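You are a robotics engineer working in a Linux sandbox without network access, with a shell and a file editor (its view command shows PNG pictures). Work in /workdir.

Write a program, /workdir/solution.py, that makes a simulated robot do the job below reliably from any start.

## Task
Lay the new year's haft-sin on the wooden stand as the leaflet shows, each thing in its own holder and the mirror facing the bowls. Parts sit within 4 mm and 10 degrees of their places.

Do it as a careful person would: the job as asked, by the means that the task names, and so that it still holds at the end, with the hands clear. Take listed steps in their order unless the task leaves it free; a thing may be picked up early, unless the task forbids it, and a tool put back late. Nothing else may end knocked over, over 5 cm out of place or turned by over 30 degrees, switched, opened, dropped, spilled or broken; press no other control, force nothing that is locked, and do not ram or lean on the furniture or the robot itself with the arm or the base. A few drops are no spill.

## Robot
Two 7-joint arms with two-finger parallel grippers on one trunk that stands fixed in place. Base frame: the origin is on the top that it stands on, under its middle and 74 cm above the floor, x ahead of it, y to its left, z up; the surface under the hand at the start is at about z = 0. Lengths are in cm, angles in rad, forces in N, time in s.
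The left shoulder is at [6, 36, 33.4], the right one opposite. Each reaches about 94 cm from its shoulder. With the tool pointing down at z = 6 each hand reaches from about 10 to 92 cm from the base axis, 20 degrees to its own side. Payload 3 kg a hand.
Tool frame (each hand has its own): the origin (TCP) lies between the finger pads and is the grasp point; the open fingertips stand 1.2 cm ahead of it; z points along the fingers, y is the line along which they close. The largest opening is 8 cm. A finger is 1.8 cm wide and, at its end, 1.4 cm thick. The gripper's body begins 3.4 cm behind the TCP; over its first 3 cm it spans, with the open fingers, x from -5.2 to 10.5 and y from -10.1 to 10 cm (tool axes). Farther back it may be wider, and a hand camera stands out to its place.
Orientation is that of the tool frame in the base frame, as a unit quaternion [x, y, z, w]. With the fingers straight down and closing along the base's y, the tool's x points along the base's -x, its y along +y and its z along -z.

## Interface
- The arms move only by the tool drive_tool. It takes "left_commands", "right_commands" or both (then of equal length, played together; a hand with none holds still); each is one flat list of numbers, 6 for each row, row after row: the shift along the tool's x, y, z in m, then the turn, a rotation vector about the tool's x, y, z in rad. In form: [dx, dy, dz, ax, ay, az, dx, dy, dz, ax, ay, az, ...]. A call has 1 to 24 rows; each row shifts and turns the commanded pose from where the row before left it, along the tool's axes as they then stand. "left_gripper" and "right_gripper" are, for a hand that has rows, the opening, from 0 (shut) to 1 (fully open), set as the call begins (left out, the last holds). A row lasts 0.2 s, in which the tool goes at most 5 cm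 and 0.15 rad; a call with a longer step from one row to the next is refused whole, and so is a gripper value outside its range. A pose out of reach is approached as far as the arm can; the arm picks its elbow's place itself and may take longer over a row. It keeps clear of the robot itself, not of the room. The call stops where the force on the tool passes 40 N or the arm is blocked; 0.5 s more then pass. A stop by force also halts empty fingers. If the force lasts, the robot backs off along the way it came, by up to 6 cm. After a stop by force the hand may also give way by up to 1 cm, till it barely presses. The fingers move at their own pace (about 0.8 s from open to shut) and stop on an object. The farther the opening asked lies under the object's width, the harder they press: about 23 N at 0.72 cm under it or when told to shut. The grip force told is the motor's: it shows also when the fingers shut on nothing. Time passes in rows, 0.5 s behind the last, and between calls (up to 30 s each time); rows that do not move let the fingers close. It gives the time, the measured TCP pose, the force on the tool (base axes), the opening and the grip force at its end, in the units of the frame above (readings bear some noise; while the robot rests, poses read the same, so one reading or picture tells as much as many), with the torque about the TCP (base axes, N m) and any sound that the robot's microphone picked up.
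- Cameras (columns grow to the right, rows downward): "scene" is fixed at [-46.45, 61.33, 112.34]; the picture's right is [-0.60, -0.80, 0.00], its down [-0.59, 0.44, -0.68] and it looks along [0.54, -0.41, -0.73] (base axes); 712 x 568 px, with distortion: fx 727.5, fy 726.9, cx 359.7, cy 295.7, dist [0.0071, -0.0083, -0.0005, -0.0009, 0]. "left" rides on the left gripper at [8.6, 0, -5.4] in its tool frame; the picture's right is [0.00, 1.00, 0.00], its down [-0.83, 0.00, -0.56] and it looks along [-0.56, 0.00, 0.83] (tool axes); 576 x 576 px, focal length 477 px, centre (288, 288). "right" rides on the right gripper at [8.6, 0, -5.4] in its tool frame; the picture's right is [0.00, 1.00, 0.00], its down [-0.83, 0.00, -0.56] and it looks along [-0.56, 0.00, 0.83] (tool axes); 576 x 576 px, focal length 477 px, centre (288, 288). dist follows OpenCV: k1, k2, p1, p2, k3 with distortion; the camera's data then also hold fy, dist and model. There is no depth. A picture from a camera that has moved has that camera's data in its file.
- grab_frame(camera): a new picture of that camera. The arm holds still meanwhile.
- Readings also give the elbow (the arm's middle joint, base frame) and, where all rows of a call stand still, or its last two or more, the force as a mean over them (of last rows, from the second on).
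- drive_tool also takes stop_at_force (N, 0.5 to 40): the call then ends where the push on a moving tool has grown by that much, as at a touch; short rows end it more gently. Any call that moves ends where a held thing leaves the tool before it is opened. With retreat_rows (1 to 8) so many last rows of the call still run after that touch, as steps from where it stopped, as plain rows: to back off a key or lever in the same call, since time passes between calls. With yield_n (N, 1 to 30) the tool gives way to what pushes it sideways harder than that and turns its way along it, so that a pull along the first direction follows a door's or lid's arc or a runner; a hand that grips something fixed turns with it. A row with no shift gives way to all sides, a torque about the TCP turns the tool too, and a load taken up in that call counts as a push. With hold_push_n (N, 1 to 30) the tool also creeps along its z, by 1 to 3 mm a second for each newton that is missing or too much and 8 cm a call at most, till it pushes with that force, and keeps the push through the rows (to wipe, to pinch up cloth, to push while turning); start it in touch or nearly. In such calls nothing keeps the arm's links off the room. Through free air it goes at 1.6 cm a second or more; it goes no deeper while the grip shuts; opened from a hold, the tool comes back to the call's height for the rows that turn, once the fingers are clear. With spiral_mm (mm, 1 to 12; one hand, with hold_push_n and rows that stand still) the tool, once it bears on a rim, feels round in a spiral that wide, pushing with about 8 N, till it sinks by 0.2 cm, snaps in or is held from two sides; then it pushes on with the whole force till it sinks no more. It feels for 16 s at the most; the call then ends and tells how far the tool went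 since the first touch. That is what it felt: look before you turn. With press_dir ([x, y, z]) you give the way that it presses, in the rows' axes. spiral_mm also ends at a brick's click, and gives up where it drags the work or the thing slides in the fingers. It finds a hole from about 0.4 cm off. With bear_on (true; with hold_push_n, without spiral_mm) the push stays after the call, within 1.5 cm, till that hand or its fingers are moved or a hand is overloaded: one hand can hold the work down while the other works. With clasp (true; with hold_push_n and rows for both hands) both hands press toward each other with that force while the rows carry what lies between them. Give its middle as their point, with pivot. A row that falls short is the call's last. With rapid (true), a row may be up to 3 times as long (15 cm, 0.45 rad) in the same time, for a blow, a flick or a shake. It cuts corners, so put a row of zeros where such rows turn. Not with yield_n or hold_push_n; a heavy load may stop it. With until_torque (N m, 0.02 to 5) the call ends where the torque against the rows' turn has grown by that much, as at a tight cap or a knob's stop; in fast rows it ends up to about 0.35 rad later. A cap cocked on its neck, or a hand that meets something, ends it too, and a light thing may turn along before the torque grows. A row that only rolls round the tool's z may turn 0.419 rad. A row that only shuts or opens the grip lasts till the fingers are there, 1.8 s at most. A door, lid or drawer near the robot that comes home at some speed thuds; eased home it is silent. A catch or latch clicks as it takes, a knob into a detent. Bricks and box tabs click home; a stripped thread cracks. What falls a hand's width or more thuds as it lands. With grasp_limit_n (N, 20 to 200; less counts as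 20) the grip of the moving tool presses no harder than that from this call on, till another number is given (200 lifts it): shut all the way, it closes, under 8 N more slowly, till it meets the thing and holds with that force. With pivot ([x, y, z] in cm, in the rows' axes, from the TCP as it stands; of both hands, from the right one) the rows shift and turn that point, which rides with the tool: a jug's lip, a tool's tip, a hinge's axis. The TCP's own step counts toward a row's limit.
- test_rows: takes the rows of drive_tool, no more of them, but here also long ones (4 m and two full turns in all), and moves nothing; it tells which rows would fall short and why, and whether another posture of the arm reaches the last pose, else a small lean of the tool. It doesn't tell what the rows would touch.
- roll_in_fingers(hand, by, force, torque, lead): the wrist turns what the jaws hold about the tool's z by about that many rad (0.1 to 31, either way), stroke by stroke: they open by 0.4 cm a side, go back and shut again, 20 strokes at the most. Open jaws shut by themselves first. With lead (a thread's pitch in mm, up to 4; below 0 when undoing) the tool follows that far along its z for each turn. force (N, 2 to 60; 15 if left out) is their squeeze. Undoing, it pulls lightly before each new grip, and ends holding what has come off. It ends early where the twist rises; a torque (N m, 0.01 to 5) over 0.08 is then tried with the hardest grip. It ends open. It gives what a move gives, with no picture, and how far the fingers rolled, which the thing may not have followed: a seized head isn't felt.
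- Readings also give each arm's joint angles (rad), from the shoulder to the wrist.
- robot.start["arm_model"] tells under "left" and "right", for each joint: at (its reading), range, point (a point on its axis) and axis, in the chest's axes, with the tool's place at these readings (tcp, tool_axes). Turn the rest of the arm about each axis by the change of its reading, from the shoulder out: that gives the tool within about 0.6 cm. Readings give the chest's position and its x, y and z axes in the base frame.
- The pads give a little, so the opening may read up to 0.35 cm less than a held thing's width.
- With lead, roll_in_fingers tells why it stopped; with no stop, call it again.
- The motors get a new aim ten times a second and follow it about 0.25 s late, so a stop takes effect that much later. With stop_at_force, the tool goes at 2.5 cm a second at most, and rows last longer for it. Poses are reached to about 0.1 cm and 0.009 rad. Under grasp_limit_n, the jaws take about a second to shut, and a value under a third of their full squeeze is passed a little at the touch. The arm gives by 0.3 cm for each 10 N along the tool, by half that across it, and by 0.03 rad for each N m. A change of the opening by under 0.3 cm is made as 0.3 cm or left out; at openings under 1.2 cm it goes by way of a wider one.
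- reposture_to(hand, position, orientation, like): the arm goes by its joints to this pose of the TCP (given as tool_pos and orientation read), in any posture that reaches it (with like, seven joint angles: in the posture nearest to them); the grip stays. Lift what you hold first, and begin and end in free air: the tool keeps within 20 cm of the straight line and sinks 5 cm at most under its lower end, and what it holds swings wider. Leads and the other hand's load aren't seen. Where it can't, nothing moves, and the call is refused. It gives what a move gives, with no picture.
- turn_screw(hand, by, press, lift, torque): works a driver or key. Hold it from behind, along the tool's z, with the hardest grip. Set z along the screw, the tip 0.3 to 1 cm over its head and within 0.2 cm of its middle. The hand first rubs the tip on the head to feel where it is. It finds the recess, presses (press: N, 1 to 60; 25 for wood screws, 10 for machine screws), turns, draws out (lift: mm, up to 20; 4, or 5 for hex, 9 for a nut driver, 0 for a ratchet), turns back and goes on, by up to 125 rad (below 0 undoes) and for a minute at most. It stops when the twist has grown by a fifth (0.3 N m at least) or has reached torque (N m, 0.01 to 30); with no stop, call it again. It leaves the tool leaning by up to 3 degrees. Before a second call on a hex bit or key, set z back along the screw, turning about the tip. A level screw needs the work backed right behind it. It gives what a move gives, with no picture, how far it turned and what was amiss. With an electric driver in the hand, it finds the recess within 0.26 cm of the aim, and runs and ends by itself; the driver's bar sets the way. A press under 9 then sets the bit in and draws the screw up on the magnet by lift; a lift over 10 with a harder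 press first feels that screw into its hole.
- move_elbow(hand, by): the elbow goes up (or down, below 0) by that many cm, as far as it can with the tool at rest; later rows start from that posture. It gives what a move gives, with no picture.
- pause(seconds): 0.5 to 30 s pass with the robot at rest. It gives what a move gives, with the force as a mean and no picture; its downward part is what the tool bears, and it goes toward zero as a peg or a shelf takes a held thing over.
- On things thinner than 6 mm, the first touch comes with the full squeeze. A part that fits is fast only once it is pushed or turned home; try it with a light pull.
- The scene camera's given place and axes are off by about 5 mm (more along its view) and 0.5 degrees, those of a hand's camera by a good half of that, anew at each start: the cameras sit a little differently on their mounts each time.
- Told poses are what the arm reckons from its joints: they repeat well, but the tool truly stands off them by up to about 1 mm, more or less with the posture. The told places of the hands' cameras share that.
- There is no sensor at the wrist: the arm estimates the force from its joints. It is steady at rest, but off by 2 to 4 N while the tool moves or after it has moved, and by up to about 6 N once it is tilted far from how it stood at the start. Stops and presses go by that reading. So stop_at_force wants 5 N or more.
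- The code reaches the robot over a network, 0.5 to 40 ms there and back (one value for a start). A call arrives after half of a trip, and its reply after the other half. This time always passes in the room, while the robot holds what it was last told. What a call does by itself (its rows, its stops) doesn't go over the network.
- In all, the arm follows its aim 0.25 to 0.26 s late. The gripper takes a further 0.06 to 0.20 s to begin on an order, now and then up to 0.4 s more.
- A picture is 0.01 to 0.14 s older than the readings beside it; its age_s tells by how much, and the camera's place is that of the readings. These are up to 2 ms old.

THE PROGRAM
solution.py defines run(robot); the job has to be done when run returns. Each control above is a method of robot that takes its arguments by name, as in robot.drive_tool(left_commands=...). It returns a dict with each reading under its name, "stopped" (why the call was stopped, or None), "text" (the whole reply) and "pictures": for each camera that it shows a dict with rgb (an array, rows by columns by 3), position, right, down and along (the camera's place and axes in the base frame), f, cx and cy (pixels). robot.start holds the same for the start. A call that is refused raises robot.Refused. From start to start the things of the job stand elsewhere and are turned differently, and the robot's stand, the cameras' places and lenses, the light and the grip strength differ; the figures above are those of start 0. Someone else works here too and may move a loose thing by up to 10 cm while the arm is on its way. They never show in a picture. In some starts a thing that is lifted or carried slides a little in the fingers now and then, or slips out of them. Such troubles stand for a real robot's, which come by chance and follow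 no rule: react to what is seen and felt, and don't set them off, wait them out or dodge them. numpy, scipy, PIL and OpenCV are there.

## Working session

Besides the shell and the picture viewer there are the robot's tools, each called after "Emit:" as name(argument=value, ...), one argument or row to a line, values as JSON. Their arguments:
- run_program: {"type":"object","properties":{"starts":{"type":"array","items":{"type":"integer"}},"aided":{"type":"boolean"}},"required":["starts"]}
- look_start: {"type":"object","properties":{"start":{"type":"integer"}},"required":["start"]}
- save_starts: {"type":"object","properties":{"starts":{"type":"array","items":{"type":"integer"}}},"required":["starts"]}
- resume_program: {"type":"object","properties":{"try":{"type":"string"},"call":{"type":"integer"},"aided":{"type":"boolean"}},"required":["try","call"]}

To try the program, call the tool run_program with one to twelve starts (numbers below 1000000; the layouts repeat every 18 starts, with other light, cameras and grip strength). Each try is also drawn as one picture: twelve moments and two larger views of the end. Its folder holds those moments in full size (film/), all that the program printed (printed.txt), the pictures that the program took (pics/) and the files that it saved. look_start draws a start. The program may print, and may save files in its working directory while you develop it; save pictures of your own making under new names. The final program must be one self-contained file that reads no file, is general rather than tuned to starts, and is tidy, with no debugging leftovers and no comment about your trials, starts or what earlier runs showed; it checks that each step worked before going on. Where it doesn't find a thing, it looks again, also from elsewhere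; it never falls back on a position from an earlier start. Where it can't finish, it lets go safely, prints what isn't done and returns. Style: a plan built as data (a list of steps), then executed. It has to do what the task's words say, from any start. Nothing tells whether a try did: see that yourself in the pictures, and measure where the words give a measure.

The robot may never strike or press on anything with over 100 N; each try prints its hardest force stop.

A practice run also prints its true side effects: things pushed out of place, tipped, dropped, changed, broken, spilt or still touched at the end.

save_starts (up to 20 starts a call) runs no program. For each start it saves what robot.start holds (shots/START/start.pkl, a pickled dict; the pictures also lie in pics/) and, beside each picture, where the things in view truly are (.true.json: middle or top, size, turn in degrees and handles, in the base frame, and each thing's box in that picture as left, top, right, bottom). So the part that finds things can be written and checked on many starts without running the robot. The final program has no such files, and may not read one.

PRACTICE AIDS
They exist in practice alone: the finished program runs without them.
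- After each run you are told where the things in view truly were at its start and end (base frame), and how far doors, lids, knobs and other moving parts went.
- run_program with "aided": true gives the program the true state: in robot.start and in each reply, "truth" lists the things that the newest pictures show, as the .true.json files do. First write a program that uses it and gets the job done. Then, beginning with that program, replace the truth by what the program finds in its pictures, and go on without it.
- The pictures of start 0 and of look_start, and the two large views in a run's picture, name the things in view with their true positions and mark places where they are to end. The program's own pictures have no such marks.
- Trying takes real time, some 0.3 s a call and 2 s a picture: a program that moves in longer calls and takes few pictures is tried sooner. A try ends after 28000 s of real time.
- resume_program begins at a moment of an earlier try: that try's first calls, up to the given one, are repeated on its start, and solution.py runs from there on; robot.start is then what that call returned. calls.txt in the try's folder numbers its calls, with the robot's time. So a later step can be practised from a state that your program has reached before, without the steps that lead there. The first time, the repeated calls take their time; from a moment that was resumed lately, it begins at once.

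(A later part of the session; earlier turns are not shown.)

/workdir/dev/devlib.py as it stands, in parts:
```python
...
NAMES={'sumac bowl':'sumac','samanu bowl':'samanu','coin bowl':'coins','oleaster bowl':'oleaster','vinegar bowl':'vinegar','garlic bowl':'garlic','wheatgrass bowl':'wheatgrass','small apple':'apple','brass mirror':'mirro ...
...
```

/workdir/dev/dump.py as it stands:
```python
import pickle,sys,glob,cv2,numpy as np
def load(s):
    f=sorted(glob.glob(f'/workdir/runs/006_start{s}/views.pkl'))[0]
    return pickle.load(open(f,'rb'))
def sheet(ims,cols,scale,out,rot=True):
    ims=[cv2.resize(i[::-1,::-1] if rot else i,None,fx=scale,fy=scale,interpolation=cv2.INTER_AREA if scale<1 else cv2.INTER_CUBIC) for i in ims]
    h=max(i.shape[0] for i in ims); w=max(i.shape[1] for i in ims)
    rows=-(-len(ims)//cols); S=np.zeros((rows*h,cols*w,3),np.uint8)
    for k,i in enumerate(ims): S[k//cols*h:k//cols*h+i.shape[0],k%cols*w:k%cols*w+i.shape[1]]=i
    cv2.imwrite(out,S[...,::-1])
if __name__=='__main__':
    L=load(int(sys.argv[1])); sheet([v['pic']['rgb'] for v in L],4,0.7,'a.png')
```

```bash
cd /workdir/dev; cat p5_route.py; cat tracer.py devlib.py sm.sh
```

```text
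# ------------------------------------------------------------------------------ planning a transfer

TRAVEL_HEIGHT = 30.0               # of the empty hand, over everything on the table
ENTRY = 6.0                        # the last stretch to a grasp goes along the fingers
PLAY = 1.5                         # how much wider than the thing the jaws open
HAND_ROOM, LINK_ROOM, CARRY_ROOM = 0.35, 1.0, 1.8      # the least clearances
CARRY_STEPS = 10
LEAN_COST = 4.0                    # for each rad of lean


@dataclass
class Route:
    """How one arm takes a thing from where it stands to its goal."""
    arm: Arm
    joints: np.ndarray             # the posture over the thing
    carry: np.ndarray              # stances from over the thing to over the goal
    path: np.ndarray               # all the tool's poses, from over the thing to clear of the goal
    cost: float


def grasp_stances(frame, kind, yaws, lean):
    stances = np.array([(*(frame[:3, 3] + kind.grip * frame[:3, 2]), yaw, lean) for yaw in yaws])
    stances[:, :3] -= kind.short * tool_pose(stances)[:, :3, 2]
    return stances


def backed(tool, by):
    return shifted(tool, -by * tool[..., :3, 2])


def at_height(tool, z):
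    return shifted(tool, np.multiply.outer(z - tool[..., 2, 3], UP))


def way_out(tool):
    """Poses (..., n, 4, 4) that take an open hand from a grasp to the travel height."""
    entry = backed(tool, ENTRY)
    heights = np.linspace(entry[..., 2, 3], TRAVEL_HEIGHT, 4)
    return np.stack([backed(tool, ENTRY / 2), *[at_height(entry, z) for z in heights]], -3)


def skyline(solids):
    """For each cell of the table's map, the height that keeps clear of the solids."""
    rows, columns = (corner + CELL * np.arange(count) for corner, count in zip(MAP_CORNER, MAP_CELLS))
    heights = np.full(MAP_CELLS, CARRY_ROOM)
    for solid in solids:
        centre, size = solid.frame[:3, 3], np.linalg.norm(solid.half[:2]) + solid.grown + CARRY_ROOM
        near = np.ix_(np.abs(rows - centre[0]) < size, np.abs(columns - centre[1]) < size)
        top = centre[2] + solid.half[-1] + solid.grown
        if 0 < top and 2 * centre[2] - top < TRAVEL_HEIGHT:
            over = solid.distance(grid(rows[near[0]], columns[near[1]], centre[2:])) < CARRY_ROOM
            heights[near] = np.maximum(heights[near], (top + CARRY_ROOM) * over.reshape(heights[near].shape))
    return heights


def carries(arm, starts, ends, load, heights):
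    """The lowest level ways between stances, round the arm's foot or nearer to it."""
    foot = complex(*arm.chain.shoulder[:2])
    first, last = (stances[:, 0] + 1j * stances[:, 1] - foot for stances in (starts, ends))
    part = np.linspace(0, 1, 3 * CARRY_STEPS + 1)[:, None]
    straight = first + part * (last - first)
    arc = (abs(first) + part * (abs(last) - abs(first))) * np.exp(
        1j * (np.angle(first) + part * (np.angle(last) - np.angle(first))))
    ways = []
    for bulge in (arc, straight, straight * (1 - part * (1 - part))):
        way = np.swapaxes(starts + part[..., None] * (ends - starts), 0, 1)
        way[..., 0], way[..., 1], way[..., 2] = (bulge.T + foot).real, (bulge.T + foot).imag, 0
        points = moved(tool_pose(way), load)
        cells = np.clip(np.rint((points[..., :2] - MAP_CORNER) / CELL).astype(int), 0, np.array(MAP_CELLS) - 1)
        needed = (heights[cells[..., 0], cells[..., 1]] - points[..., 2]).max((1, 2))
        way[..., 2] = np.maximum(needed, np.maximum(starts[:, 2], ends[:, 2]) + 3)[:, None]
        ways.append(way[:, ::3])
    ways = np.array(ways)
    return ways[np.argmin(ways[:, :, 0, 2] + np.arange(3)[:, None], 0), np.arange(len(starts))]


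def squeeze(room, least, ample):
    """What it costs to have only this much room: nothing if it is ample, endless under the least."""
    return np.where(room < least, np.inf, 3 * np.clip((ample - room) / (ample - least), 0, 1) ** 2)


def roomy_stances(frame, kind, lean, solids):
    """The stances at which the open hand fits round a thing, and what their tightness costs."""
    yaws = np.arange(-180, 180, 4) * DEG if kind.round else np.array([-90, 90]) * DEG
    stances = grasp_stances(frame, kind, yaws + heading(frame), lean)
    room = np.min([clearance(moved(backed(tool_pose(stances), by), hand_points(kind.width + PLAY)), solids)
                   for by in np.linspace(0, ENTRY, 3)], 0)
    sectors = np.array_split(np.arange(len(yaws)), min(18, len(yaws)))
    best = [sector[np.argmax(room[sector])] for sector in sectors if room[sector].max() > HAND_ROOM]
    return stances[best], squeeze(room[best], HAND_ROOM, 1.6)


def footholds(arm, stances, costs, solids):
    """The postures in which the arm reaches the stances: each one's stance, joints and cost."""
    index, q = arm.chain.postures(tool_pose(stances))
    costs = costs[index] + 2 * arm.chain.strain(q) + squeeze(arm.chain.link_clearance(q, solids), LINK_ROOM, 5)
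    return stances[index], q, costs


def routes_with(arm, thing, goal, picks, places, solids, heights):
    """The routes that one arm has between roomy stances of one lean."""
    kind, chain = thing.kind, arm.chain
    picks, pick_q, pick_cost = footholds(arm, *picks, solids)
    places, place_q, place_cost = footholds(arm, *places, solids)
    costs = pick_cost[:, None] + place_cost + 0.3 * np.abs(pick_q[:, None] - place_q).sum(2)
    if not kind.round:
        costs[np.cos(places[:, 3] - picks[:, 3:4] - heading(goal) + heading(thing.frame)) < 0] = np.inf
    order = np.argsort(costs, None)[:np.isfinite(costs).sum()]
    for batch in range(0, min(len(order), 240), 40):
        load = np.vstack([hand_points(kind.width)[::2], moved(
            np.linalg.inv(tool_pose(picks[0])) @ thing.frame, np.vstack([kind.hull[::7], (0, 0, 0)]))])
        i, j = np.tile(np.unravel_index(order[batch:batch + 40], costs.shape), 2)
        starts, ends = picks[i], places[j]
        turn = wrapped(ends[:, 3] - starts[:, 3])
        ends[:, 3] = starts[:, 3] + turn - 2 * np.pi * np.sign(turn) * (np.arange(len(i)) >= len(i) / 2)
        carry = carries(arm, starts, ends, load, heights)
        grasp, release = tool_pose(starts)[:, None], tool_pose(ends)[:, None]
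        rising, rises = chain.follow(pick_q[i], way_out(grasp[:, 0]))
        onward = np.concatenate([tool_pose(carry), release, way_out(release[:, 0])], 1)
        carrying, arrives = chain.follow(pick_q[i], onward)
        q = np.concatenate([rising, carrying], 1)
        good = np.flatnonzero(rises & arrives & (carry[:, 0, 2] < TRAVEL_HEIGHT + 5))
        if len(good):
            cost = (costs[i, j][good] + 2 * chain.strain(q[good]).max(1) + 0.15 * carry[good, 0, 2]
                    + squeeze(chain.link_clearance(q[good], solids).min(1), LINK_ROOM, 5)
                    + LEAN_COST * (kind.leans[0] * DEG - picks[0, 4]))
            path = np.concatenate([way_out(grasp[:, 0])[:, -4::-1], grasp, onward[:, :-3], onward[:, -1:]], 1)
            found = [Route(arm, rising[k, -1], carry[k], path[k], c) for k, c in zip(good, cost) if c < np.inf]
            if found:
                return found
    return []


def plan_routes(arms, thing, goal, things):
    """The ways to bring the thing to the goal, the best first."""
    standing = ROOM + [solid for other in things if other is not thing for solid in other.solids()]
    heights = skyline(standing + [solid for arm in arms for solid in arm.chain.foot])
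    routes = []
    for lean in np.array(thing.kind.leans) * DEG:
        if routes and min(route.cost for route in routes) < 5 + LEAN_COST * (thing.kind.leans[0] * DEG - lean):
            break
        picks, places = (roomy_stances(frame, thing.kind, lean, standing) for frame in (thing.frame, goal))
        for arm, idle in zip(arms, arms[::-1]):
            if len(picks[0]) and len(places[0]):
                solids = standing + idle.chain.solids(idle.parked)
                routes += routes_with(arm, thing, goal, picks, places, solids, heights)
    return sorted(routes, key=lambda route: route.cost)


# dev-only tracing of hs.Job
import sys,pickle,traceback,time,numpy as np,cv2
sys.path.insert(0,'/workdir/dev')
import hs
from hs import *
from devlib import NAMES,draw,vec
LOG=open('trace.txt','w'); VIEWS=[]; STATE={'truth':[],'n':0}
def say(*a): print(*a,file=LOG,flush=True)
class Spy:
    def __init__(s,r): s._r=r; s.start=r.start; s.Refused=r.Refused
    def __getattr__(s,n):
        f=getattr(s._r,n)
        def g(**k):
            r=f(**k); STATE['n']+=1
            if n=='grab_frame': STATE['truth']=r.get('truth') or []; STATE['pic']=r['pictures'][k['camera']]
            if n=='test_rows' and 'fall short' in r['text']: say('   test_rows:',r['text'][:300].replace('\n',' '))
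            if r.get('time'): STATE['t']=r['time']
            if 'left the tool' in (r.get('stopped') or ''): say('   DROP at',r['left_tool_pos'] if 'left_commands' in k else r['right_tool_pos'])
            if r.get('stopped') and not k.get('stop_at_force')==TOUCH: say('   stopped',n,r['stopped'][:150])
            return r
        return g
def true_err(th):
    c=th.frame[:3,3]+th.frame[:3,2]*{'mirror':8.3,'candle':5.5}.get(th.name,0)
    tr=[t for t in STATE['truth'] if NAMES.get(t['name'])==th.name]
    if not tr: return ''
    t=min(tr,key=lambda t:np.linalg.norm(np.array(t['centre'])-c))
    return 'err %s truetilt %s'%(np.r_[c[:2]-t['centre'][:2],th.place[2]-t['foot_top_z'][0]],t['tilt'])
def wrap(cls,name,before=None,after=None):
    f=getattr(cls,name)
    def g(*a,**k):
        if before: before(*a,**k)
        r=f(*a,**k)
        if after: after(r,*a,**k)
        return r
    setattr(cls,name,g)
def keep(v,job,arm):
    v.n=len(VIEWS); VIEWS.append(dict(side=arm.side,pic=STATE['pic'],gap=arm.gap,mount=arm.camera_mount,fix=arm.camera_fix.copy(),truth=STATE['truth'],fits=[],things=[(t.name,t.frame.copy(),t.holder) for t in job.things],tool=arm.tool))
wrap(Job,'picture',after=keep)
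def meas(r,view,thing,things,spread,pivot=None,more=()):
    caller=sys._getframe(2).f_code.co_name
    if caller not in('sightings','refresh'):
        for w in [view,*more]: VIEWS[w.n]['fits'].append((caller,r.name,thing.frame.copy(),view.frame@np.linalg.inv(view.frame)@camera_frame(VIEWS[w.n]['pic'])@np.linalg.inv(w.told)@r.frame))
        d=vec(np.linalg.inv(thing.frame if pivot is None else pivot)@r.frame@np.linalg.inv(thing.frame)@(thing.frame if pivot is None else pivot))
        if r.name!='stand' or abs(d[:3]).max()>.15: say(f'   v{view.n} {caller} {r.name} q{r.quality:.2f} change {d} tilt {tilt(r.frame)/DEG:.1f}',true_err(r) if r.name!='stand' else '')
wrap(hs,'measured',after=meas)
wrap(Job,'survey',after=lambda r,job:say('survey t',STATE['t'],[(t.name,round(t.quality,2)) for t in job.things if t.quality<.7],'missing',job.missing(KINDS),vec(job.named('stand').frame),*[vec(a.camera_fix) for a in job.arms]))
wrap(Job,'lay',before=lambda job,n,h:say('LAY',n,h,'t',STATE['t'],'call',STATE['n']))
wrap(Job,'search',before=lambda job,*a:say('  SEARCH',a))
wrap(Job,'line_up',after=lambda r,job,th,g:say('  route',r and (r.arm.side,r.carry[0],r.carry[-1],round(r.cost,1))))
wrap(Job,'pick',after=lambda r,job,route,th:say('  held',vec(r)[:3],'gap',route.arm.gap))
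def drove(r,arm,path,**k):
    if k.get('stop_at_force')==TOUCH: say('   touch miss',arm.tool[:3,3]-path[-1][:3,3],'gap',arm.gap)
wrap(Job,'watch',after=lambda r,job,arm,th:say('  watch',r,job.other(arm).tool[:3,3]))
wrap(Job,'sits',after=lambda r,*a:say('  sits',r))
wrap(Job,'make_way',before=lambda *a:say('  MAKE WAY'))
wrap(Arm,'drive',after=drove)
oi=Trouble.__init__
def ti(s,*a): say('  TROUBLE',*a,'t',STATE.get('t'),'call',STATE['n']); oi(s,*a)
Trouble.__init__=ti
def run(robot):
    STATE['t']=0
    t0=time.process_time()
    try: hs.run(Spy(robot))
    except Exception: say(traceback.format_exc()[-700:]); print(traceback.format_exc()[-150:])
    say('END t',STATE.get('t'),'cpu',time.process_time()-t0); pickle.dump(VIEWS,open('views.pkl','wb'))
import pickle,sys,glob,cv2,numpy as np,time
sys.path.insert(0,'/workdir/dev')
import hs
from hs import *
from dump import load,sheet
np.set_printoptions(precision=2,suppress=True,linewidth=170)
NAMES={'sumac bowl':'sumac','samanu bowl':'samanu','coin bowl':'coins','oleaster bowl':'oleaster','vinegar bowl':'vinegar','garlic bowl':'garlic','wheatgrass bowl':'wheatgrass','small apple':'apple','brass mirror':'mirror','red taper candle':'candle','blue wooden egg':'blue egg','yellow wooden egg':'yellow egg','leaflet':'leaflet','candle holder':'rack','egg rest':'egg rest','wooden stand':'stand'}
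class FakeArm:
    def __init__(s,side,tool,pic):
        s.side=side; s.gap=8.0; s.camera_fix=np.eye(4); s.camera_mount=np.linalg.inv(tool)@camera_frame(pic); s.white=np.full(3,5.2,"f4")
def views_of(s):
    L=load(s); arms={}; V=[]
    for v in L:
        if v['side'] not in arms: arms[v['side']]=FakeArm(v['side'],v['tool'],v['pic'])
        w=View(arms[v['side']],v['pic']); w.tag=v['tag']; w.truth=v['truth']; V.append(w)
    T=[]
    for v in L:
        for x in v['truth']:
            if not any(x['name']==t['name'] and np.allclose(x['centre'],t['centre'],atol=.5) for t in T): T.append(x)
    return arms,V,pickle.load(open("/workdir/dev/lay.pkl","rb"))[s%18]
def draw(v,items,scale=1,crop=None,mask=None):
    im=v.rgb.astype("u1")
    if mask is not None: im[mask<.5]//=2
    im=cv2.resize(im,None,fx=scale,fy=scale,interpolation=cv2.INTER_CUBIC); allp=[]
    for frame,shapes in items:
        p,n=v.outline(frame,shapes,3); uv=(v.project(moved(frame,p))+.5)*scale-.5; allp.append(uv)
        for u in uv:
            if abs(u).max()<5000: cv2.circle(im,(int(round(u[0])),int(round(u[1]))),0 if scale<2 else 1,(255,0,255),-1)
    if crop:
        uv=np.vstack(allp); c=(uv.min(0)+uv.max(0))/2
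        im=cv2.getRectSubPix(im,(crop,crop),(float(int(c[0])),float(int(c[1]))))
    return im
def vec(F): return np.r_[F[:3,3],Rotation.from_matrix(F[:3,:3]).as_rotvec()/DEG]
def true_frame(t):
    n=NAMES[t['name']]; F=pose((t['centre'][0],t['centre'][1],t['foot_top_z'][0]),(0,0,(t['yaw']+90)*DEG if not KINDS[n].round else 0))
    if n=='leaflet': F=F@pose((-9.65,0,0))
    return F
def calibrated(s):
    FX=pickle.load(open('/workdir/dev/fx.pkl','rb')); arms,V,T=views_of(s)
    for side in arms: arms[side].camera_fix=FX[s,side]
    return arms,V,pickle.load(open("/workdir/dev/lay.pkl","rb"))[s%18]
def old_views(run):
    B=pickle.load(open(f'/workdir/runs/{run}_start12/log.pkl','rb')); fx=np.load('/workdir/dev/ba1.npy'); out=[]
    for b in B:
        if b['cam']=='scene': out.append(None); continue
        st=b['st']; side=b['cam']; tool=pose(st[side+'_tool_pos'],Rotation.from_quat(st[side+'_orientation']).as_rotvec())
        a=FakeArm(side,tool,b['pic']); f=fx[:6] if side=='right' else fx[6:12]; a.camera_fix=pose(f[:3],f[3:]); a.gap=st[side+'_finger_gap']
        out.append(View(a,b['pic']))
    return out
def run_views(run):
    L=pickle.load(open(glob.glob(f'/workdir/runs/{run}*/views.pkl')[0],'rb')); V=[]; white={}
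    for v in L:
        a=FakeArm(v['side'],np.eye(4),v['pic']); a.camera_mount=v['mount']; a.camera_fix=v['fix']; a.gap=v['gap']; a.white=white.get(v['side'],a.white)
        w=View(a,v['pic']); white[v['side']]=a.white; w.d=v; w.truth=v['truth']; w.things=[Thing(n,f,1,h) for n,f,h in v['things']]; V.append(w)
    return V
def show_fits(V,idx,cols=3,scale=1,out='a.png'):
    sheet([draw(V[i],[(f[3],KINDS[f[1]].outlines) for f in V[i].d['fits']],scale) for i in idx],cols,1,out)
#!/bin/bash
# short summary of traces: sm.sh 013
for d in /workdir/runs/$1_*; do echo "== $(basename $d) $(tail -1 $d/trace.txt | cut -c1-40) touches $(grep -c 'touch miss' $d/trace.txt)"; grep -E "^LAY|TROUBLE|DROP|SEARCH|MAKE|sits False|watch False|Error|test_rows|stopped" $d/trace.txt | awk '/^LAY/{l=$0;next}{if(l!=""){print l;l=""};print}' | cut -c1-${2:-150} | head -${3:-25}; done
```

```bash
cd /workdir/dev; cat p6_job.py
```

```text
# ------------------------------------------------------------------------------ doing the job

# Views of the table, for the left hand and mirrored for the right: target, distance, yaw, lean.
SURVEY = [((50, 16, 0), 58, 0, -15), ((18, 18, 0), 55, 0, -45), ((18, 56, 0), 55, 40, -35),
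          ((50, 52, 0), 58, 10, -15)]
STAND_VIEWS = [(70, -22), (0, -5), (-90, -15), (-160, -28)]
SEARCH = [((x, y, 0), 45, yaw, lean) for x in (10, 35, 58) for y in (6, 28, 52, 70)
          for yaw, lean in ((-60, -15), (60, -55))]
WATCH = [(side * yaw, lean) for yaw in range(0, 181, 20) for lean in (12, 0) for side in (1, -1)]
FIXTURES = ("stand", "leaflet", "rack", "egg rest")
MOVABLE = [name for name, kind in KINDS.items() if kind.grip]
HOVER = 2.5                        # of a foot over its holder, where both are measured
TOUCH = 6.0                        # N
SEAT_TRIES = [(0, 0), (0, 0), (0, 1), (0, -1), (1, 0), (-1, 0), (0, 2), (0, -2), (2, 0), (-2, 0)]
ATTEMPTS = 5


class Dropped(Trouble):
    pass


class Job:
    def __init__(self, robot):
        self.robot, self.things = robot, []
        readings = dict(robot.start)
        self.arms = [Arm(robot, readings, side) for side in ("left", "right")]

    # -------------------------------------------------------------------------- the empty hand

    def named(self, name):
        return next((thing for thing in self.things if thing.name == name), None)

    def other(self, arm):
        return self.arms[arm is self.arms[0]]

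    def obstacles(self, arm):
        idle = self.other(arm)
        unknown = [] if self.named("leaflet") else [box((45, 80), (-90, 90), (0, 27))]
        return (ROOM + unknown + idle.chain.solids(idle.joints)
                + [solid for thing in self.things for solid in thing.solids()])

    def room_along(self, arm, postures):
        """How much room the whole arm has in each of these postures."""
        solids = self.obstacles(arm)
        hand = clearance(moved(arm.chain.forward(postures)[0], hand_points(8.0)[::2]), solids)
        return np.minimum(hand, arm.chain.link_clearance(postures, solids))

    def rise(self, arm, height=TRAVEL_HEIGHT):
        if arm.tool[2, 3] < height - 1:
            arm.move([at_height(arm.tool, height)])

    def travel(self, arm, q):
        """Take the empty hand to a posture, over everything on the table."""
        self.rise(arm)
        if arm.gap < OPEN - 0.2:
            arm.set_gap(OPEN)
        start = arm.joints
        if np.abs(start - q).max() < 0.03:
            return
        high = [np.r_[one[0], arm.parked[1:6], one[6]] for one in (start, (start + q) / 2, q)]
        ways = [np.vstack([np.linspace(a, b, int(np.abs(a - b).max() / 0.08) + 2)[1:]
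                           for a, b in zip(stops, stops[1:])])
                for stops in ([start, q], [start, high[1], q], [start, high[0], high[2], q])]
        ends = min(self.room_along(arm, np.array([start, q])).min(), 4.0)
        rooms = [min(self.room_along(arm, way).min(), ends - 0.5) for way in ways]
        if max(rooms) < min(1.0, ends - 0.5):
            raise Trouble(f"the {arm.side} arm has no free way")
        arm.swing(ways[np.argmax(rooms)])

    def park(self, arm):
        self.travel(arm, arm.parked)

    def take_over(self, arm):
        self.park(self.other(arm))

    # -------------------------------------------------------------------------- looking

    def picture(self, arm):
        arm.call("pause", seconds=0.5)
        return View(arm, self.robot.grab_frame(camera=arm.side)["pictures"][arm.side])

    def reach(self, arm, tool, room=2.0):
        """Take the empty hand to a pose, if there is a free way and this much room there."""
        postures = arm.chain.postures(tool[None])[1]
        for q in postures[self.room_along(arm, postures) > room] if len(postures) else ():
            try:
                self.travel(arm, q)
                return True
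            except Trouble:
                continue
        return False

    def look_at(self, arm, target, distance, yaw, lean):
        """A list with the view from there, or an empty one if the arm can't get there."""
        self.take_over(arm)
        there = self.reach(arm, viewpoint(target, distance, yaw * arm.sign * DEG, lean * DEG))
        return [self.picture(arm)] if there else []

    def watch(self, arm, thing):
        """Bring the other hand to where it sees what this one holds; tells whether it could."""
        hand = moved(arm.tool, hand_points(arm.gap))
        solids = [ball(point, 0.5) for point in hand] + arm.chain.solids(arm.joints)[-len(LINK_RADII):]
        solids += [solid for other in self.things if other is not thing and other.kind.grip
                   for solid in other.solids()]
        for yaw, lean in WATCH:
            tool = viewpoint(thing.place + 2 * UP, 38, yaw * DEG, lean * DEG)
            sight = np.linspace(thing.place + UP, moved(tool, CAMERA_AT[None])[0], 20)[2:]
            if ((thing.kind.round or abs(yaw) <= 60) and clearance(sight, solids) > 1.5
                    and self.reach(self.other(arm), tool, room=4.5)):
                return True
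        return False

    def sweep(self, arm, outlooks):
        return [view for target, *rest in outlooks
                for view in self.look_at(arm, np.array(target) * (1, arm.sign, 1), *rest)]

    def calibrate(self, arm):
        """Look at the stand from all round, and set the hand's camera right by its holders."""
        stand = self.named("stand")
        views = [view for yaw, lean in STAND_VIEWS
                 for view in self.look_at(arm, stand.place + STAND_TOP * UP, 42, yaw, lean)]
        fit = calibrate(views, stand) if len(views) > 1 else None
        if not fit or fit.agreed < 0.6:
            raise Trouble("the stand's holders could not be made out")
        stand.frame = arm.stand = fit.frame
        return views

    def missing(self, names):
        return [name for name in names
                if sum(thing.name == name for thing in self.things) < KINDS[name].count]

    def add_found(self, views):
        for names in [*[[name] for name in FIXTURES], ["mirror"], MOVABLE]:
            self.things += find(views, self.missing(names), self.things)

    def survey(self):
        """Find the stand and everything round it."""
        for arm in self.arms:
            self.rise(arm, 40)
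        for arm in sorted(self.arms, key=lambda arm: -arm.sign * arm.tool[1, 3]):
            self.park(arm)
        views = [view for arm in self.arms for view in self.sweep(arm, SURVEY)]
        self.things = find(views, ["stand"], [])
        for arm in self.arms[::-1]:
            if not self.things:
                views += self.sweep(arm, SEARCH[8:12])
                self.things = find(views, ["stand"], [])
        if not self.things:
            raise Trouble("the stand was not found")
        for arm in self.arms[::-1]:
            views += self.calibrate(arm)
        self.add_found(views)
        mirror = self.named("mirror")
        if mirror:
            mirror.frame = mirror.frame @ pose(turn=np.pi * UP * (mirror.frame[0, 0] < 0))
            mirror.frame = mirror.frame @ pose(turn=np.pi * UP * turned_away(views, mirror))

    def search(self, name, near=None):
        """Look over the table from many sides till a thing of this kind shows."""
        outlooks = [(arm, outlook) for arm in self.arms for outlook in SEARCH]
        if near is not None:
            outlooks.sort(key=lambda one: np.linalg.norm(np.array(one[1][0]) * (1, one[0].sign, 1) - near))
        for arm, outlook in outlooks:
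            self.add_found(self.sweep(arm, [outlook]))
            if not self.missing([name]):
                return
        raise Trouble(f"the {name} was not found")

    def refresh(self, view):
        """Bring the loose things up to date with a view; gives those that it should show but doesn't."""
        unsure = [thing for thing in self.things if thing.kind.grip and not thing.holder]
        gone = []
        for thing in unsure[:]:
            if view.shows(thing, self.things) > 0.7:
                seen = measured(view, thing, self.things, standing_spread(thing, 0.5))
                if seen.quality > FOUND:
                    thing.frame = seen.frame
                    unsure.remove(thing)
                else:
                    gone.append(thing)
        sure = [thing for thing in self.things if thing not in unsure]
        for seen in find([view], {thing.name for thing in unsure} | set(self.missing(MOVABLE)), sure):
            thing = min((thing for thing in unsure if thing.name == seen.name), default=None,
                        key=lambda thing: np.linalg.norm(thing.place - seen.place))
            if thing is None:
                self.things.append(seen)
            elif thing in gone or np.linalg.norm(thing.place - seen.place) < 13:
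                thing.frame = seen.frame @ pose(turn=np.pi * UP * (seen.frame[:3, 0] @ thing.frame[:3, 0] < 0))
                gone = [other for other in gone if other is not thing]
        return gone

    # -------------------------------------------------------------------------- moving a thing

    def goal(self, holder):
        return self.named("stand").frame @ pose((HOLDERS[holder].x, HOLDERS[holder].y, STAND_TOP))

    def line_up(self, thing, goal):
        """Bring a hand over the thing in a posture from which it can reach the goal."""
        tried = 0
        for _ in range(4):
            planned = {other: other.place.copy() for other in self.things}
            for route in plan_routes(self.arms, thing, goal, self.things)[tried:tried + 4]:
                self.take_over(route.arm)
                self.travel(route.arm, route.joints)
                if route.arm.can_follow(route.path):
                    break
            else:
                return None
            if thing in self.refresh(self.picture(route.arm)):
                self.things.remove(thing)
                self.search(thing.name, thing.place)
                raise Trouble(f"the {thing.name} was not where it had been seen")
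            if all(other in planned and np.linalg.norm(other.place - planned[other]) < 1
                   for other in self.things):
                return route
        raise Trouble(f"the things round the {thing.name} keep moving")

    def pick(self, route, thing):
        """Grasp the thing; gives its frame in the tool's."""
        arm, kind = route.arm, thing.kind
        yaw, lean = route.carry[0, 3:]

        def grasp():
            turn = 0 if kind.round else wrapped(2 * (heading(thing.frame) + np.pi / 2 - yaw)) / 2
            return tool_pose(grasp_stances(thing.frame, kind, [yaw + turn], lean)[0])

        entry = backed(grasp(), ENTRY)
        arm.move([at_height(entry, TRAVEL_HEIGHT), entry], gap=kind.width + PLAY)
        seen = measured(self.picture(arm), thing, self.things, standing_spread(thing, 0.4))
        if seen.quality < FOUND:
            raise Trouble(f"the {thing.name} is not under the hand")
        thing.frame = seen.frame
        arm.move([backed(grasp(), ENTRY - 1)])
        if not arm.drive([grasp()], stop_at_force=10):
            arm.set_gap(0)
        if not self.holds(arm, thing):
            self.let_go(arm, thing)
            raise Trouble(f"the fingers did not get hold of the {thing.name}")
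        held = np.linalg.inv(arm.tool) @ thing.frame
        return shifted(held, (0, -(held[:3, 3] + kind.grip * held[:3, 2])[1], 0))

    def holds(self, arm, thing):
        return 0.6 * thing.kind.width < arm.gap < thing.kind.width + 0.4

    def check_grip(self, arm, thing):
        if not self.holds(arm, thing):
            raise Trouble(f"the fingers do not hold the {thing.name}")

    def carry(self, route, thing, held):
        arm = route.arm
        way = tool_pose(route.carry)
        arm.move([at_height(arm.tool, way[0, 2, 3])], stride=1.5)
        self.check_grip(arm, thing)
        arm.move(way, stride=3.0, swing=0.1)
        self.check_grip(arm, thing)

    def stand_shift(self, view, goal):
        """The move that takes the stand from where it was thought to be to where the view shows it."""
        stand = self.named("stand")
        seen = measured(view, replace(stand, frame=view.arm.stand), self.things, (0.15, 0.15, 0.08, 0, 0, 0.2 * DEG), goal)
        return seen.frame @ np.linalg.inv(stand.frame)

    def sight_in_hand(self, arm, thing, held, goal, watched):
        """Measure the held thing against the stand; gives its frame in the tool's, and the goal."""
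        view, more = self.picture(arm), []
        thing.frame = view.tool @ held
        shift = self.stand_shift(view, goal) if goal[2, 3] > 1 else np.eye(4)
        if watched:
            more = [self.picture(self.other(arm))]
            more[0].screens += [*view.screens, moved(view.tool, HAND_BODY)]
            more[0].told = shift @ np.linalg.inv(self.stand_shift(more[0], goal)) @ more[0].told
        jaws = pose(view.tool[:3, 3], np.arctan2(-view.tool[0, 1], view.tool[1, 1]) * UP)
        thing.frame = measured(view, thing, self.things, thing.kind.slide, jaws, more).frame
        return np.linalg.inv(view.tool) @ thing.frame, shift @ goal

    def seat(self, route, thing, held, goal, rim):
        """Lower the thing inside a rim of this height, and feel that it stands on the bottom."""
        arm, planned, seen, watched = route.arm, tool_pose(route.carry[-1]), goal, False
        for aside in SEAT_TRIES[:4 if thing.kind.width > 4 else None]:
            arm.move([tool_for(planned, held, shifted(seen, (rim + HOVER) * UP), thing.kind)], stride=2.0)
            thing.frame = arm.tool @ held
            watched = watched or (thing.kind.watched and rim > 0 and self.watch(arm, thing))
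            held, seen = self.sight_in_hand(arm, thing, held, goal, watched)
            aim = seen @ pose((*np.multiply(aside, thing.kind.leeway), 0))
            arm.move([tool_for(planned, held, shifted(aim, (rim + 0.7) * UP), thing.kind)], stride=0.8)
            seated = shifted(arm.tool, aim[:3, 3] - (arm.tool @ held)[:3, 3])
            touched = arm.drive([shifted(seated, (rim + 0.5) * UP), shifted(seated, -0.6 * UP)],
                                stride=0.15, stop_at_force=TOUCH)
            self.check_grip(arm, thing)
            thing.frame = arm.tool @ held
            if touched and thing.place[2] < seen[2, 3] + np.clip(rim / 2, 0.3, 0.6):
                return self.take_over(arm)
            arm.move([shifted(arm.tool, 1.0 * UP)])
        raise Trouble(f"the {thing.name} does not go down into its place")

    def let_go(self, arm, thing):
        arm.set_gap(thing.kind.width + PLAY)
        arm.move([backed(arm.tool, ENTRY)], stride=1.0)

    def sits(self, view, thing, goal):
        seen = measured(view, thing, self.things, (0.3, 0.3, 0.15, *thing.kind.slide[4:5] * 2, 0))
        thing.frame = seen.frame
        return (seen.quality > FOUND and np.linalg.norm(seen.place - goal[:3, 3]) < 0.4
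                and tilt(seen.frame) < 7 * DEG)

    def put_back(self, route, thing, grasp):
        """Take the thing back along its way and set it down where the hand took it up."""
        arm, way = route.arm, tool_pose(route.carry)
        nearest = np.argmin(np.linalg.norm(way[:, :2, 3] - arm.tool[:2, 3], axis=1))
        arm.drive([at_height(arm.tool, way[nearest, 2, 3]), *way[nearest::-1], shifted(grasp, 2.5 * UP)],
                  stride=2.0, swing=0.1)
        arm.drive([shifted(grasp, -1.0 * UP)], stride=0.15, stop_at_force=TOUCH)

    def bring(self, route, thing, goal, rim=0.0):
        """Take the thing to the goal; tells whether it is then seen standing there."""
        arm = route.arm
        held = self.pick(route, thing)
        grasp = arm.tool
        try:
            self.carry(route, thing, held)
            self.seat(route, thing, held, goal, rim)
        except Trouble:
            if self.holds(arm, thing):
                self.put_back(route, thing, grasp)
                thing.frame = grasp @ held
                self.let_go(arm, thing)
            else:
                self.things.remove(thing)
                raise Dropped(f"the {thing.name} slipped out") from None
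            raise
        self.let_go(arm, thing)
        return self.sits(self.picture(arm), thing, goal)

    def free_spots(self, thing):
        """Places on the table with room all round, those that are handy for both arms first."""
        spots = grid(np.arange(12, 64, 4), np.arange(-56, 57, 4), [0])
        solids = ROOM[1:] + [solid for arm in self.arms for solid in arm.chain.foot]
        solids += [solid for other in self.things if other is not thing for solid in other.solids()]
        room = clearance(spots[:, None] + 1.5 * UP, solids, enough=12.0)
        reach = np.array([np.linalg.norm(spots[:, :2] - arm.chain.shoulder[:2], axis=1) for arm in self.arms])
        worth = room - np.square((reach - 48) / 12).sum(0)
        chosen = []
        for i in np.argsort(-worth):
            if room[i] > 5 and all(np.linalg.norm(spots[i] - spot) > 9 for spot in [thing.place, *chosen]):
                chosen.append(spots[i])
        return [pose(spot) for spot in chosen[:8]]

    def make_way(self, thing, goal):
        """Set the thing, or one that stands in its way, down where it can be dealt with."""
        loose = [other for other in self.things if other.kind.width > 4 and not other.holder]
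        for mover in sorted(loose, key=lambda other: np.linalg.norm(other.place - thing.place))[:3]:
            for spot in self.free_spots(mover):
                after = [replace(other, frame=spot) if other is mover else other for other in self.things]
                if plan_routes(self.arms, after[self.things.index(thing)], goal, after):
                    route = self.line_up(mover, spot)
                    if route:
                        return self.bring(route, mover, spot)
        raise Trouble(f"no arm can bring the {thing.name} to its place")

    def lay(self, name, holder):
        if not any(thing.name == name and not thing.holder for thing in self.things):
            self.search(name)
        goal = self.goal(holder)
        thing = min((thing for thing in self.things if thing.name == name and not thing.holder),
                    key=lambda thing: np.linalg.norm(thing.place - goal[:3, 3]))
        route = self.line_up(thing, goal)
        if route is None:
            self.make_way(thing, goal)
            route = self.line_up(thing, goal)
        if route is None:
            raise Trouble(f"no arm can bring the {thing.name} to its place")
        self.bring(route, thing, goal, HOLDERS[holder].top - STAND_TOP)
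        thing.holder = holder


def standing_spread(thing, across):
    """How a thing that stands may differ from where it was last seen."""
    if thing.name == "mirror":
        return across, across, 0, 0, 4 * DEG, 3 * DEG
    return across, across, 0, 0, 0, 0


def tool_for(planned, held, goal, kind):
    """The tool pose, turned like the planned one, that sets what it holds upright at the goal."""
    if kind.round:
        axis = (planned @ held)[:3, 2]
        tool = pose(turn=np.cross(axis, UP) / np.sinc(np.arccos(min(axis[2], 1)) / np.pi)) @ planned
        return shifted(tool, goal[:3, 3] - (tool @ held)[:3, 3])
    return goal @ np.linalg.inv(held)


def run(robot):
    job = Job(robot)
    job.survey()
    for step in PLAN:
        for _ in range(3):
            try:
                job.lay(step["thing"], step["holder"])
                break
            except Dropped:
                break
            except Trouble:
                pass
    for arm in job.arms:
        job.park(arm)
```

```bash
cd /workdir/dev; ./sm.sh 013 170 22
```

```text
== 013_start0 END t 505.0 cpu 60.800304786999995 touches 10
LAY apple back right ring t 215.6 call 155
  TROUBLE the apple is not under the hand t 228.4 call 165
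LAY apple back right ring t 228.4 call 165
   DROP at [22.8, 56.28, 14.36]
   stopped drive_tool stopped in row 9 (left hand): the held thing left the tool; the commanded pose is now the measured one
  TROUBLE the left hand did not arrive: stopped in row 9 (left hand): the held thing left the tool; the commanded pose is now the measured one t 250.5 call 181
  TROUBLE the apple slipped out t 250.5 call 181
LAY yellow egg right cup t 286.1 call 205
  sits False
LAY blue egg left cup t 318.9 call 228
  sits False
LAY sumac first front ring t 405.4 call 283
  TROUBLE the left arm refused a posture: it found no way there; nothing moved t 415.3 call 286
LAY sumac first front ring t 415.3 call 286
  TROUBLE the left arm refused a posture: it found no way there; nothing moved t 418.7 call 287
LAY sumac first front ring t 418.7 call 287
  TROUBLE the left arm refused a posture: it found no way there; nothing moved t 418.7 call 287
LAY coins third front ring t 487.6 call 333
  TROUBLE the left arm refused a posture: it found no way there; nothing moved t 496.0 call 336
LAY coins third front ring t 496.0 call 336
  TROUBLE the left arm refused a posture: it found no way there; nothing moved t 496.0 call 336
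LAY coins third front ring t 496.0 call 336
== 013_start1 END t 888.0 cpu 209.025776484 touches 35
LAY candle left socket t 122.4 call 87
  SEARCH ('candle', array([42.51, 16.72,  0.8 ]))
  TROUBLE the candle was not where it had been seen t 141.9 call 102
LAY candle left socket t 141.9 call 102
  SEARCH ('candle', array([32.95, 12.39,  0.  ]))
  TROUBLE the candle was not where it had been seen t 162.0 call 114
LAY candle left socket t 162.0 call 114
  SEARCH ('candle', array([33.24, 12.75,  0.  ]))
  TROUBLE the candle was not where it had been seen t 187.6 call 130
LAY candle right socket t 187.6 call 130
  TROUBLE the candle does not go down into its place t 275.3 call 204
LAY candle right socket t 287.3 call 209
  SEARCH ('candle', array([33.58, 12.85, -0.  ]))
  TROUBLE the candle was not where it had been seen t 302.7 call 221
LAY candle right socket t 302.7 call 221
  SEARCH ('candle', array([34.01, 12.56,  0.  ]))
  TROUBLE the candle was not where it had been seen t 324.1 call 234
LAY yellow egg right cup t 442.3 call 307
  MAKE WAY
  TROUBLE no arm can bring the yellow egg to its place t 442.3 call 307
LAY yellow egg right cup t 442.3 call 307
  MAKE WAY
== 013_start2 END t 2.3 cpu 0.006356172000000049 touches 0
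   stopped drive_tool stopped in row 3 (right hand): the force on the tool passed its limit at 40 N (the readings are from after the stop); the commanded pose is now the 
  TROUBLE the right hand did not arrive: stopped in row 3 (right hand): the force on the tool passed its limit at 40 N (the readings are from after the stop); the command
    raise Trouble(f"the {self.side} hand did not arrive: {stopped or f'{miss:.1f} cm short'}")
hs.Trouble: the right hand did not arrive: stopped in row 3 (right hand): the force on the tool passed its limit at 40 N (the readings are from after the stop); the comma
== 013_start3 END t 195.1 cpu 12.285688912 touches 6
LAY mirror slot t 75.4 call 57
  watch False [ 35.62 -63.64  53.74]
  watch False [ 35.62 -63.64  53.74]
  watch False [ 35.62 -63.64  53.74]
  watch False [ 35.62 -63.66  53.74]
  sits False
LAY wheatgrass back middle ring t 195.1 call 144
  SEARCH ('wheatgrass',)
TypeError: 'int' object is not subscriptable
== 013_start5 END t 647.0 cpu 51.045701738000005 touches 21
LAY yellow egg right cup t 311.1 call 221
  sits False
LAY vinegar fifth front ring t 462.2 call 320
  TROUBLE the left arm refused a posture: it found no way there; nothing moved t 472.5 call 324
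LAY vinegar fifth front ring t 472.5 call 324
  TROUBLE the left arm refused a posture: it found no way there; nothing moved t 476.1 call 325
LAY vinegar fifth front ring t 476.1 call 325
  TROUBLE the left arm refused a posture: it found no way there; nothing moved t 476.1 call 325
LAY coins third front ring t 522.6 call 350
  TROUBLE the coins does not go down into its place t 583.3 call 391
LAY coins third front ring t 599.5 call 396
  sits False
== 013_start6 END t 657.5 cpu 58.644272236 touches 19
LAY apple back right ring t 230.8 call 168
  TROUBLE the apple is not under the hand t 243.8 call 177
LAY samanu second front ring t 401.3 call 279
  TROUBLE the samanu does not go down into its place t 454.4 call 318
LAY sumac first front ring t 510.8 call 353
   test_rows: right hand would fall short: row 18 (row 18: the arm would meet the other arm; short by 11.4 cm and 0.0 rad; no clear posture reaches the last pose from her
   test_rows: right hand would fall short: row 18 (row 18: the arm would meet the other arm; short by 11.2 cm and 0.0 rad; no clear posture reaches the last pose from her
   test_rows: right hand would fall short: row 18 (row 18: the arm would meet the other arm; short by 11.1 cm and 0.0 rad; no clear posture reaches the last pose from her
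LAY oleaster fourth front ring t 593.9 call 411
  TROUBLE the right arm refused a posture: it found no way there; nothing moved t 609.7 call 417
LAY oleaster fourth front ring t 609.7 call 417
  TROUBLE the right arm refused a posture: it found no way there; nothing moved t 609.7 call 417
LAY oleaster fourth front ring t 609.7 call 417
  TROUBLE the right arm refused a posture: it found no way there; nothing moved t 609.7 call 417
```

```bash
cd /workdir/dev; python3 -c "
import pickle,numpy as np
from devlib import NAMES
L=pickle.load(open('lay.pkl','rb'))
for s in range(18):
    print(s,' '.join(f\"{NAMES.get(t['name'],t['name'])[:4]}({t['centre'][0]:.0f},{t['centre'][1]:.0f})\" for t in L[s]))
print(L[0][0])
"; cat t_plan.py t_why.py
```

```text
0 suma(16,-23) sama(30,48) coin(23,-37) olea(53,35) vine(12,7) garl(28,-19) whea(56,17) appl(18,52) mirr(43,42) cand(42,49) blue(40,-34) cand(39,37) yell(30,-29) leaf(61,-17) rack(42,43) egg (43,-22) stan(33,10)
1 suma(36,-38) sama(12,12) coin(15,-51) olea(54,-6) vine(46,-57) garl(21,-38) whea(15,3) appl(25,40) mirr(43,24) cand(37,28) blue(49,-16) cand(43,17) yell(45,-45) egg (45,-41) leaf(66,-45) rack(41,23) stan(33,-10)
2 suma(10,-13) sama(50,28) coin(44,-37) olea(23,40) vine(31,-36) garl(6,-23) whea(52,9) appl(25,55) mirr(46,45) cand(43,51) blue(28,-17) cand(43,38) yell(33,-25) leaf(65,-25) rack(44,45) egg (43,-22) stan(33,10)
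3 suma(19,-24) sama(56,26) coin(13,4) olea(43,72) vine(16,17) garl(42,-24) whea(68,48) mirr(42,52) cand(41,60) blue(23,-7) cand(38,47) yell(49,-9) rack(40,53) leaf(65,-8) egg (43,-12) stan(33,20) appl(15,48)
4 suma(30,-19) sama(26,44) coin(9,-18) olea(13,13) vine(42,-37) garl(31,-31) whea(58,28) appl(41,62) mirr(44,43) cand(40,50) blue(54,2) cand(41,37) yell(17,-12) rack(42,43) stan(33,10) egg (43,-22)
5 suma(10,-9) sama(37,25) coin(30,-46) olea(14,19) vine(9,-21) whea(26,39) appl(35,39) mirr(52,28) cand(53,35) blue(49,-53) cand(46,24) yell(53,-11) stan(33,-5) rack(50,29) garl(35,-35) egg (43,-36)
6 suma(24,-18) coin(35,-38) olea(27,38) vine(32,-16) garl(13,-12) appl(53,27) mirr(41,42) cand(37,48) blue(11,1) cand(39,35) yell(22,-34) leaf(62,-15) rack(39,41) egg (43,-22) stan(33,10) sama(14,57) whea(32,60)
7 suma(30,-22) coin(23,-35) olea(64,37) vine(15,2) garl(35,-32) whea(27,39) appl(18,46) mirr(45,36) cand(42,42) cand(42,29) yell(48,-19) leaf(64,-21) rack(43,36) stan(33,5) egg (43,-26) sama(5,16) blue(7,-19)
8 suma(16,-67) sama(24,26) coin(31,-70) olea(15,12) vine(50,-37) garl(22,-52) whea(66,-6) appl(33,15) mirr(44,14) cand(41,20) blue(34,-46) cand(41,7) yell(51,-47) egg (43,-52) leaf(66,-45) rack(42,14) stan(33,-20)
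9 suma(17,-10) sama(29,41) coin(32,-18) olea(13,16) vine(14,6) garl(51,1) whea(22,59) appl(38,46) mirr(58,42) cand(53,48) blue(50,20) cand(56,35) yell(3,-22) stan(33,10) rack(56,42) egg (43,-22)
10 suma(17,-23) coin(41,-60) olea(33,44) garl(32,-56) whea(22,21) appl(36,29) mirr(54,21) cand(50,26) blue(49,-10) cand(53,14) yell(25,-41) leaf(66,-41) rack(53,20) stan(33,-10) egg (43,-42) sama(22,35) vine(13,-7)
11 suma(14,-20) sama(14,6) coin(23,-48) olea(16,-6) vine(37,-66) garl(24,-60) whea(28,8) appl(30,19) mirr(49,11) cand(45,17) blue(50,-58) cand(47,4) yell(48,-26) leaf(65,-39) rack(47,11) egg (43,-52) stan(33,-20)
12 suma(32,-35) sama(29,29) coin(39,-47) olea(10,8) garl(17,-20) whea(10,-1) appl(32,43) mirr(55,20) cand(55,27) blue(28,-26) cand(50,15) yell(50,-21) leaf(66,-22) egg (43,-32) rack(54,21) stan(33,0)
13 suma(18,4) sama(15,16) olea(25,36) vine(30,-25) garl(14,-16) whea(54,25) appl(25,60) mirr(43,45) cand(37,49) blue(16,-6) cand(44,38) yell(49,-6) stan(33,10) leaf(65,-18) rack(41,44) egg (43,-22)
14 suma(14,14) sama(54,43) coin(14,-23) olea(33,31) vine(30,-24) garl(17,-10) appl(55,17) mirr(45,42) cand(41,48) blue(49,-3) cand(42,35) yell(50,-28) rack(43,42) stan(33,5) leaf(65,-20)
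15 suma(11,-21) sama(31,36) coin(17,-46) olea(11,14) vine(39,-58) garl(32,-46) whea(49,38) appl(56,14) mirr(43,21) cand(42,28) blue(49,-37) cand(39,15) yell(49,-24) leaf(64,-34) stan(33,-10) rack(41,21)
16 suma(27,-46) sama(24,37) coin(17,-15) olea(21,25) vine(26,-30) garl(43,-47) whea(64,21) appl(52,8) mirr(45,32) cand(42,39) blue(48,-10) cand(42,26) yell(50,-43) leaf(66,-28) rack(43,32) egg (43,-32)
17 suma(18,-57) sama(29,19) coin(26,-54) olea(27,32) whea(11,7) appl(38,42) mirr(52,14) cand(50,21) blue(50,-23) cand(49,8) yell(45,-54) leaf(65,-37) rack(51,14) egg (43,-42) stan(33,-10)
{'name': 'sumac bowl', 'centre': [16.3, -22.8, 2.3], 'size': [5.6, 5.6, 4.5], 'yaw': -127.0, 'tilt': 0, 'foot_top_z': [0.0, 4.5], 'box': [485, 287, 513, 314]}
from devlib import *
LAY=pickle.load(open('lay.pkl','rb'))
class R: pass
def setup(s):
    r=R(); r.start=pickle.load(open(f'/workdir/shots/{s}/start.pkl','rb')); rd=dict(r.start)
    arms=[Arm(r,rd,x) for x in('left','right')]; things=[Thing(NAMES[t['name']],true_frame(t)) for t in LAY[s]]
    if not any(t.name=='stand' for t in things): things.append(Thing('stand',pose((33.2,0,0))))
    if not any(t.name=='leaflet' for t in things): things.append(Thing('leaflet',pose((55.5,[t for t in things if t.name=='stand'][0].place[1]-32,0))))
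    return arms,things
if __name__=='__main__':
  for s in map(int,sys.argv[1:]):
    arms,things=setup(s); stand=[t for t in things if t.name=='stand'][0]; out=[]; t0=time.time()
    for step in PLAN:
        c=[t for t in things if t.name==step['thing'] and not t.holder]
        if not c: continue
        h=HOLDERS[step['holder']]; goal=stand.frame@pose((h.x,h.y,STAND_TOP)); th=min(c,key=lambda t:np.linalg.norm(t.place-goal[:3,3]))
        rs=plan_routes(arms,th,goal,things)
        if rs: r=rs[0]; out.append(f'{th.name[:3]} {r.arm.side[0]}{r.carry[0,4]/DEG:.0f} h{r.carry[0,2]:.0f} c{r.cost:.0f}')
        else: out.append(f'**{th.name} {th.place[:2]}')
        th.frame=goal; th.holder=step['holder']
    print(s,'%.0fs'%(time.time()-t0),' | '.join(out),flush=True)
from t_plan import *
def why(s,name,leans=None):
    arms,things=setup(s); stand=[t for t in things if t.name=='stand'][0]
    for step in PLAN:
        c=[t for t in things if t.name==step['thing'] and not t.holder]
        if not c: continue
        h=HOLDERS[step['holder']]; goal=stand.frame@pose((h.x,h.y,STAND_TOP)); th=min(c,key=lambda t:np.linalg.norm(t.place-goal[:3,3]))
        if th.name==name: break
        th.frame=goal; th.holder=step['holder']
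    standing=ROOM+[x for o in things if o is not th for x in o.solids()]; k=th.kind
    print('==',s,name,th.place,goal[:3,3])
    for lean in leans or k.leans:
        line=f'{lean}: '
        for lab,F in (('pick',th.frame),('place',goal)):
            st=grasp_stances(F,k,np.arange(-180,180,5)*DEG,lean*DEG); tools=tool_pose(st)
            room=np.min([clearance(moved(backed(tools,by),hand_points(k.width+PLAY)),standing) for by in np.linspace(0,ENTRY,4)],0)
            line+=f'{lab} hand {(room>HAND_ROOM).sum()} max {room.max():.2f} '
            u=room>min(HAND_ROOM,room.max()-.3)
            for arm,idle in zip(arms,arms[::-1]):
                i,q=arm.chain.postures(tools[u])
                lc=arm.chain.link_clearance(q,standing+idle.chain.solids(idle.parked)) if len(q) else np.array([-9])
                line+=f'[{arm.side[0]} ik {len(q)} ok {(lc>LINK_ROOM).sum()} {lc.max():.1f}] '
        print(line)
if __name__=='__main__':
    for a in sys.argv[1:]:
        s,n=a.split(':'); why(int(s),n,(-50,-56,-62,-68) if n=='wheatgrass' else (0,-24,-48,-60))
```

```bash
cd /workdir/runs; ls 013_start0 | head -20; sed -n 283,290p 013_start0/calls.txt | cut -c1-330; echo; sed -n 333,339p 013_start0/calls.txt | cut -c1-330; echo; sed -n 321,327p 013_start5/calls.txt | cut -c1-330; echo; sed -n 412,419p 013_start6/calls.txt | cut -c1-330; grep -A3 "LAY sumac" 013_start6/trace.txt | cut -c1-400
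```

```text
calls.txt
film
film.png
pics
printed.txt
solution.py
trace.txt
views.pkl
283 405.4 s grab_frame
284 409.7 s drive_tool
285 410.6 s drive_tool
286 415.3 s reposture_to
287 418.7 s drive_tool
288 426.6 s reposture_to
289 428.3 s reposture_to
290 431.5 s reposture_to

333 487.6 s grab_frame
334 492.0 s drive_tool
335 492.9 s drive_tool
336 496.0 s reposture_to
337 505.0 s reposture_to

321 466.2 s drive_tool
322 467.1 s drive_tool
323 469.9 s reposture_to
324 472.5 s reposture_to
325 476.1 s drive_tool
326 484.6 s reposture_to
327 486.6 s reposture_to

412 599.6 s drive_tool
413 600.5 s drive_tool
414 603.4 s reposture_to
415 605.3 s reposture_to
416 607.9 s reposture_to
417 609.7 s reposture_to
418 624.5 s reposture_to
419 624.5 s test_rows
LAY sumac first front ring t 510.8 call 353
   test_rows: right hand would fall short: row 18 (row 18: the arm would meet the other arm; short by 11.4 cm and 0.0 rad; no clear posture reaches the last pose from here; it does with the tool turned by [0.349, 0.332, 0.209] rad about the base axes)
   test_rows: right hand would fall short: row 18 (row 18: the arm would meet the other arm; short by 11.2 cm and 0.0 rad; no clear posture reaches the last pose from here; it does with the tool turned by [0.349, 0.332, 0.209] rad about the base axes)
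   test_rows: right hand would fall short: row 18 (row 18: the arm would meet the other arm; short by 11.1 cm and 0.0 rad; no clear posture reaches the last pose from here; it does with the tool turned by [0.349, 0.332, 0.209] rad about the base axes)
```

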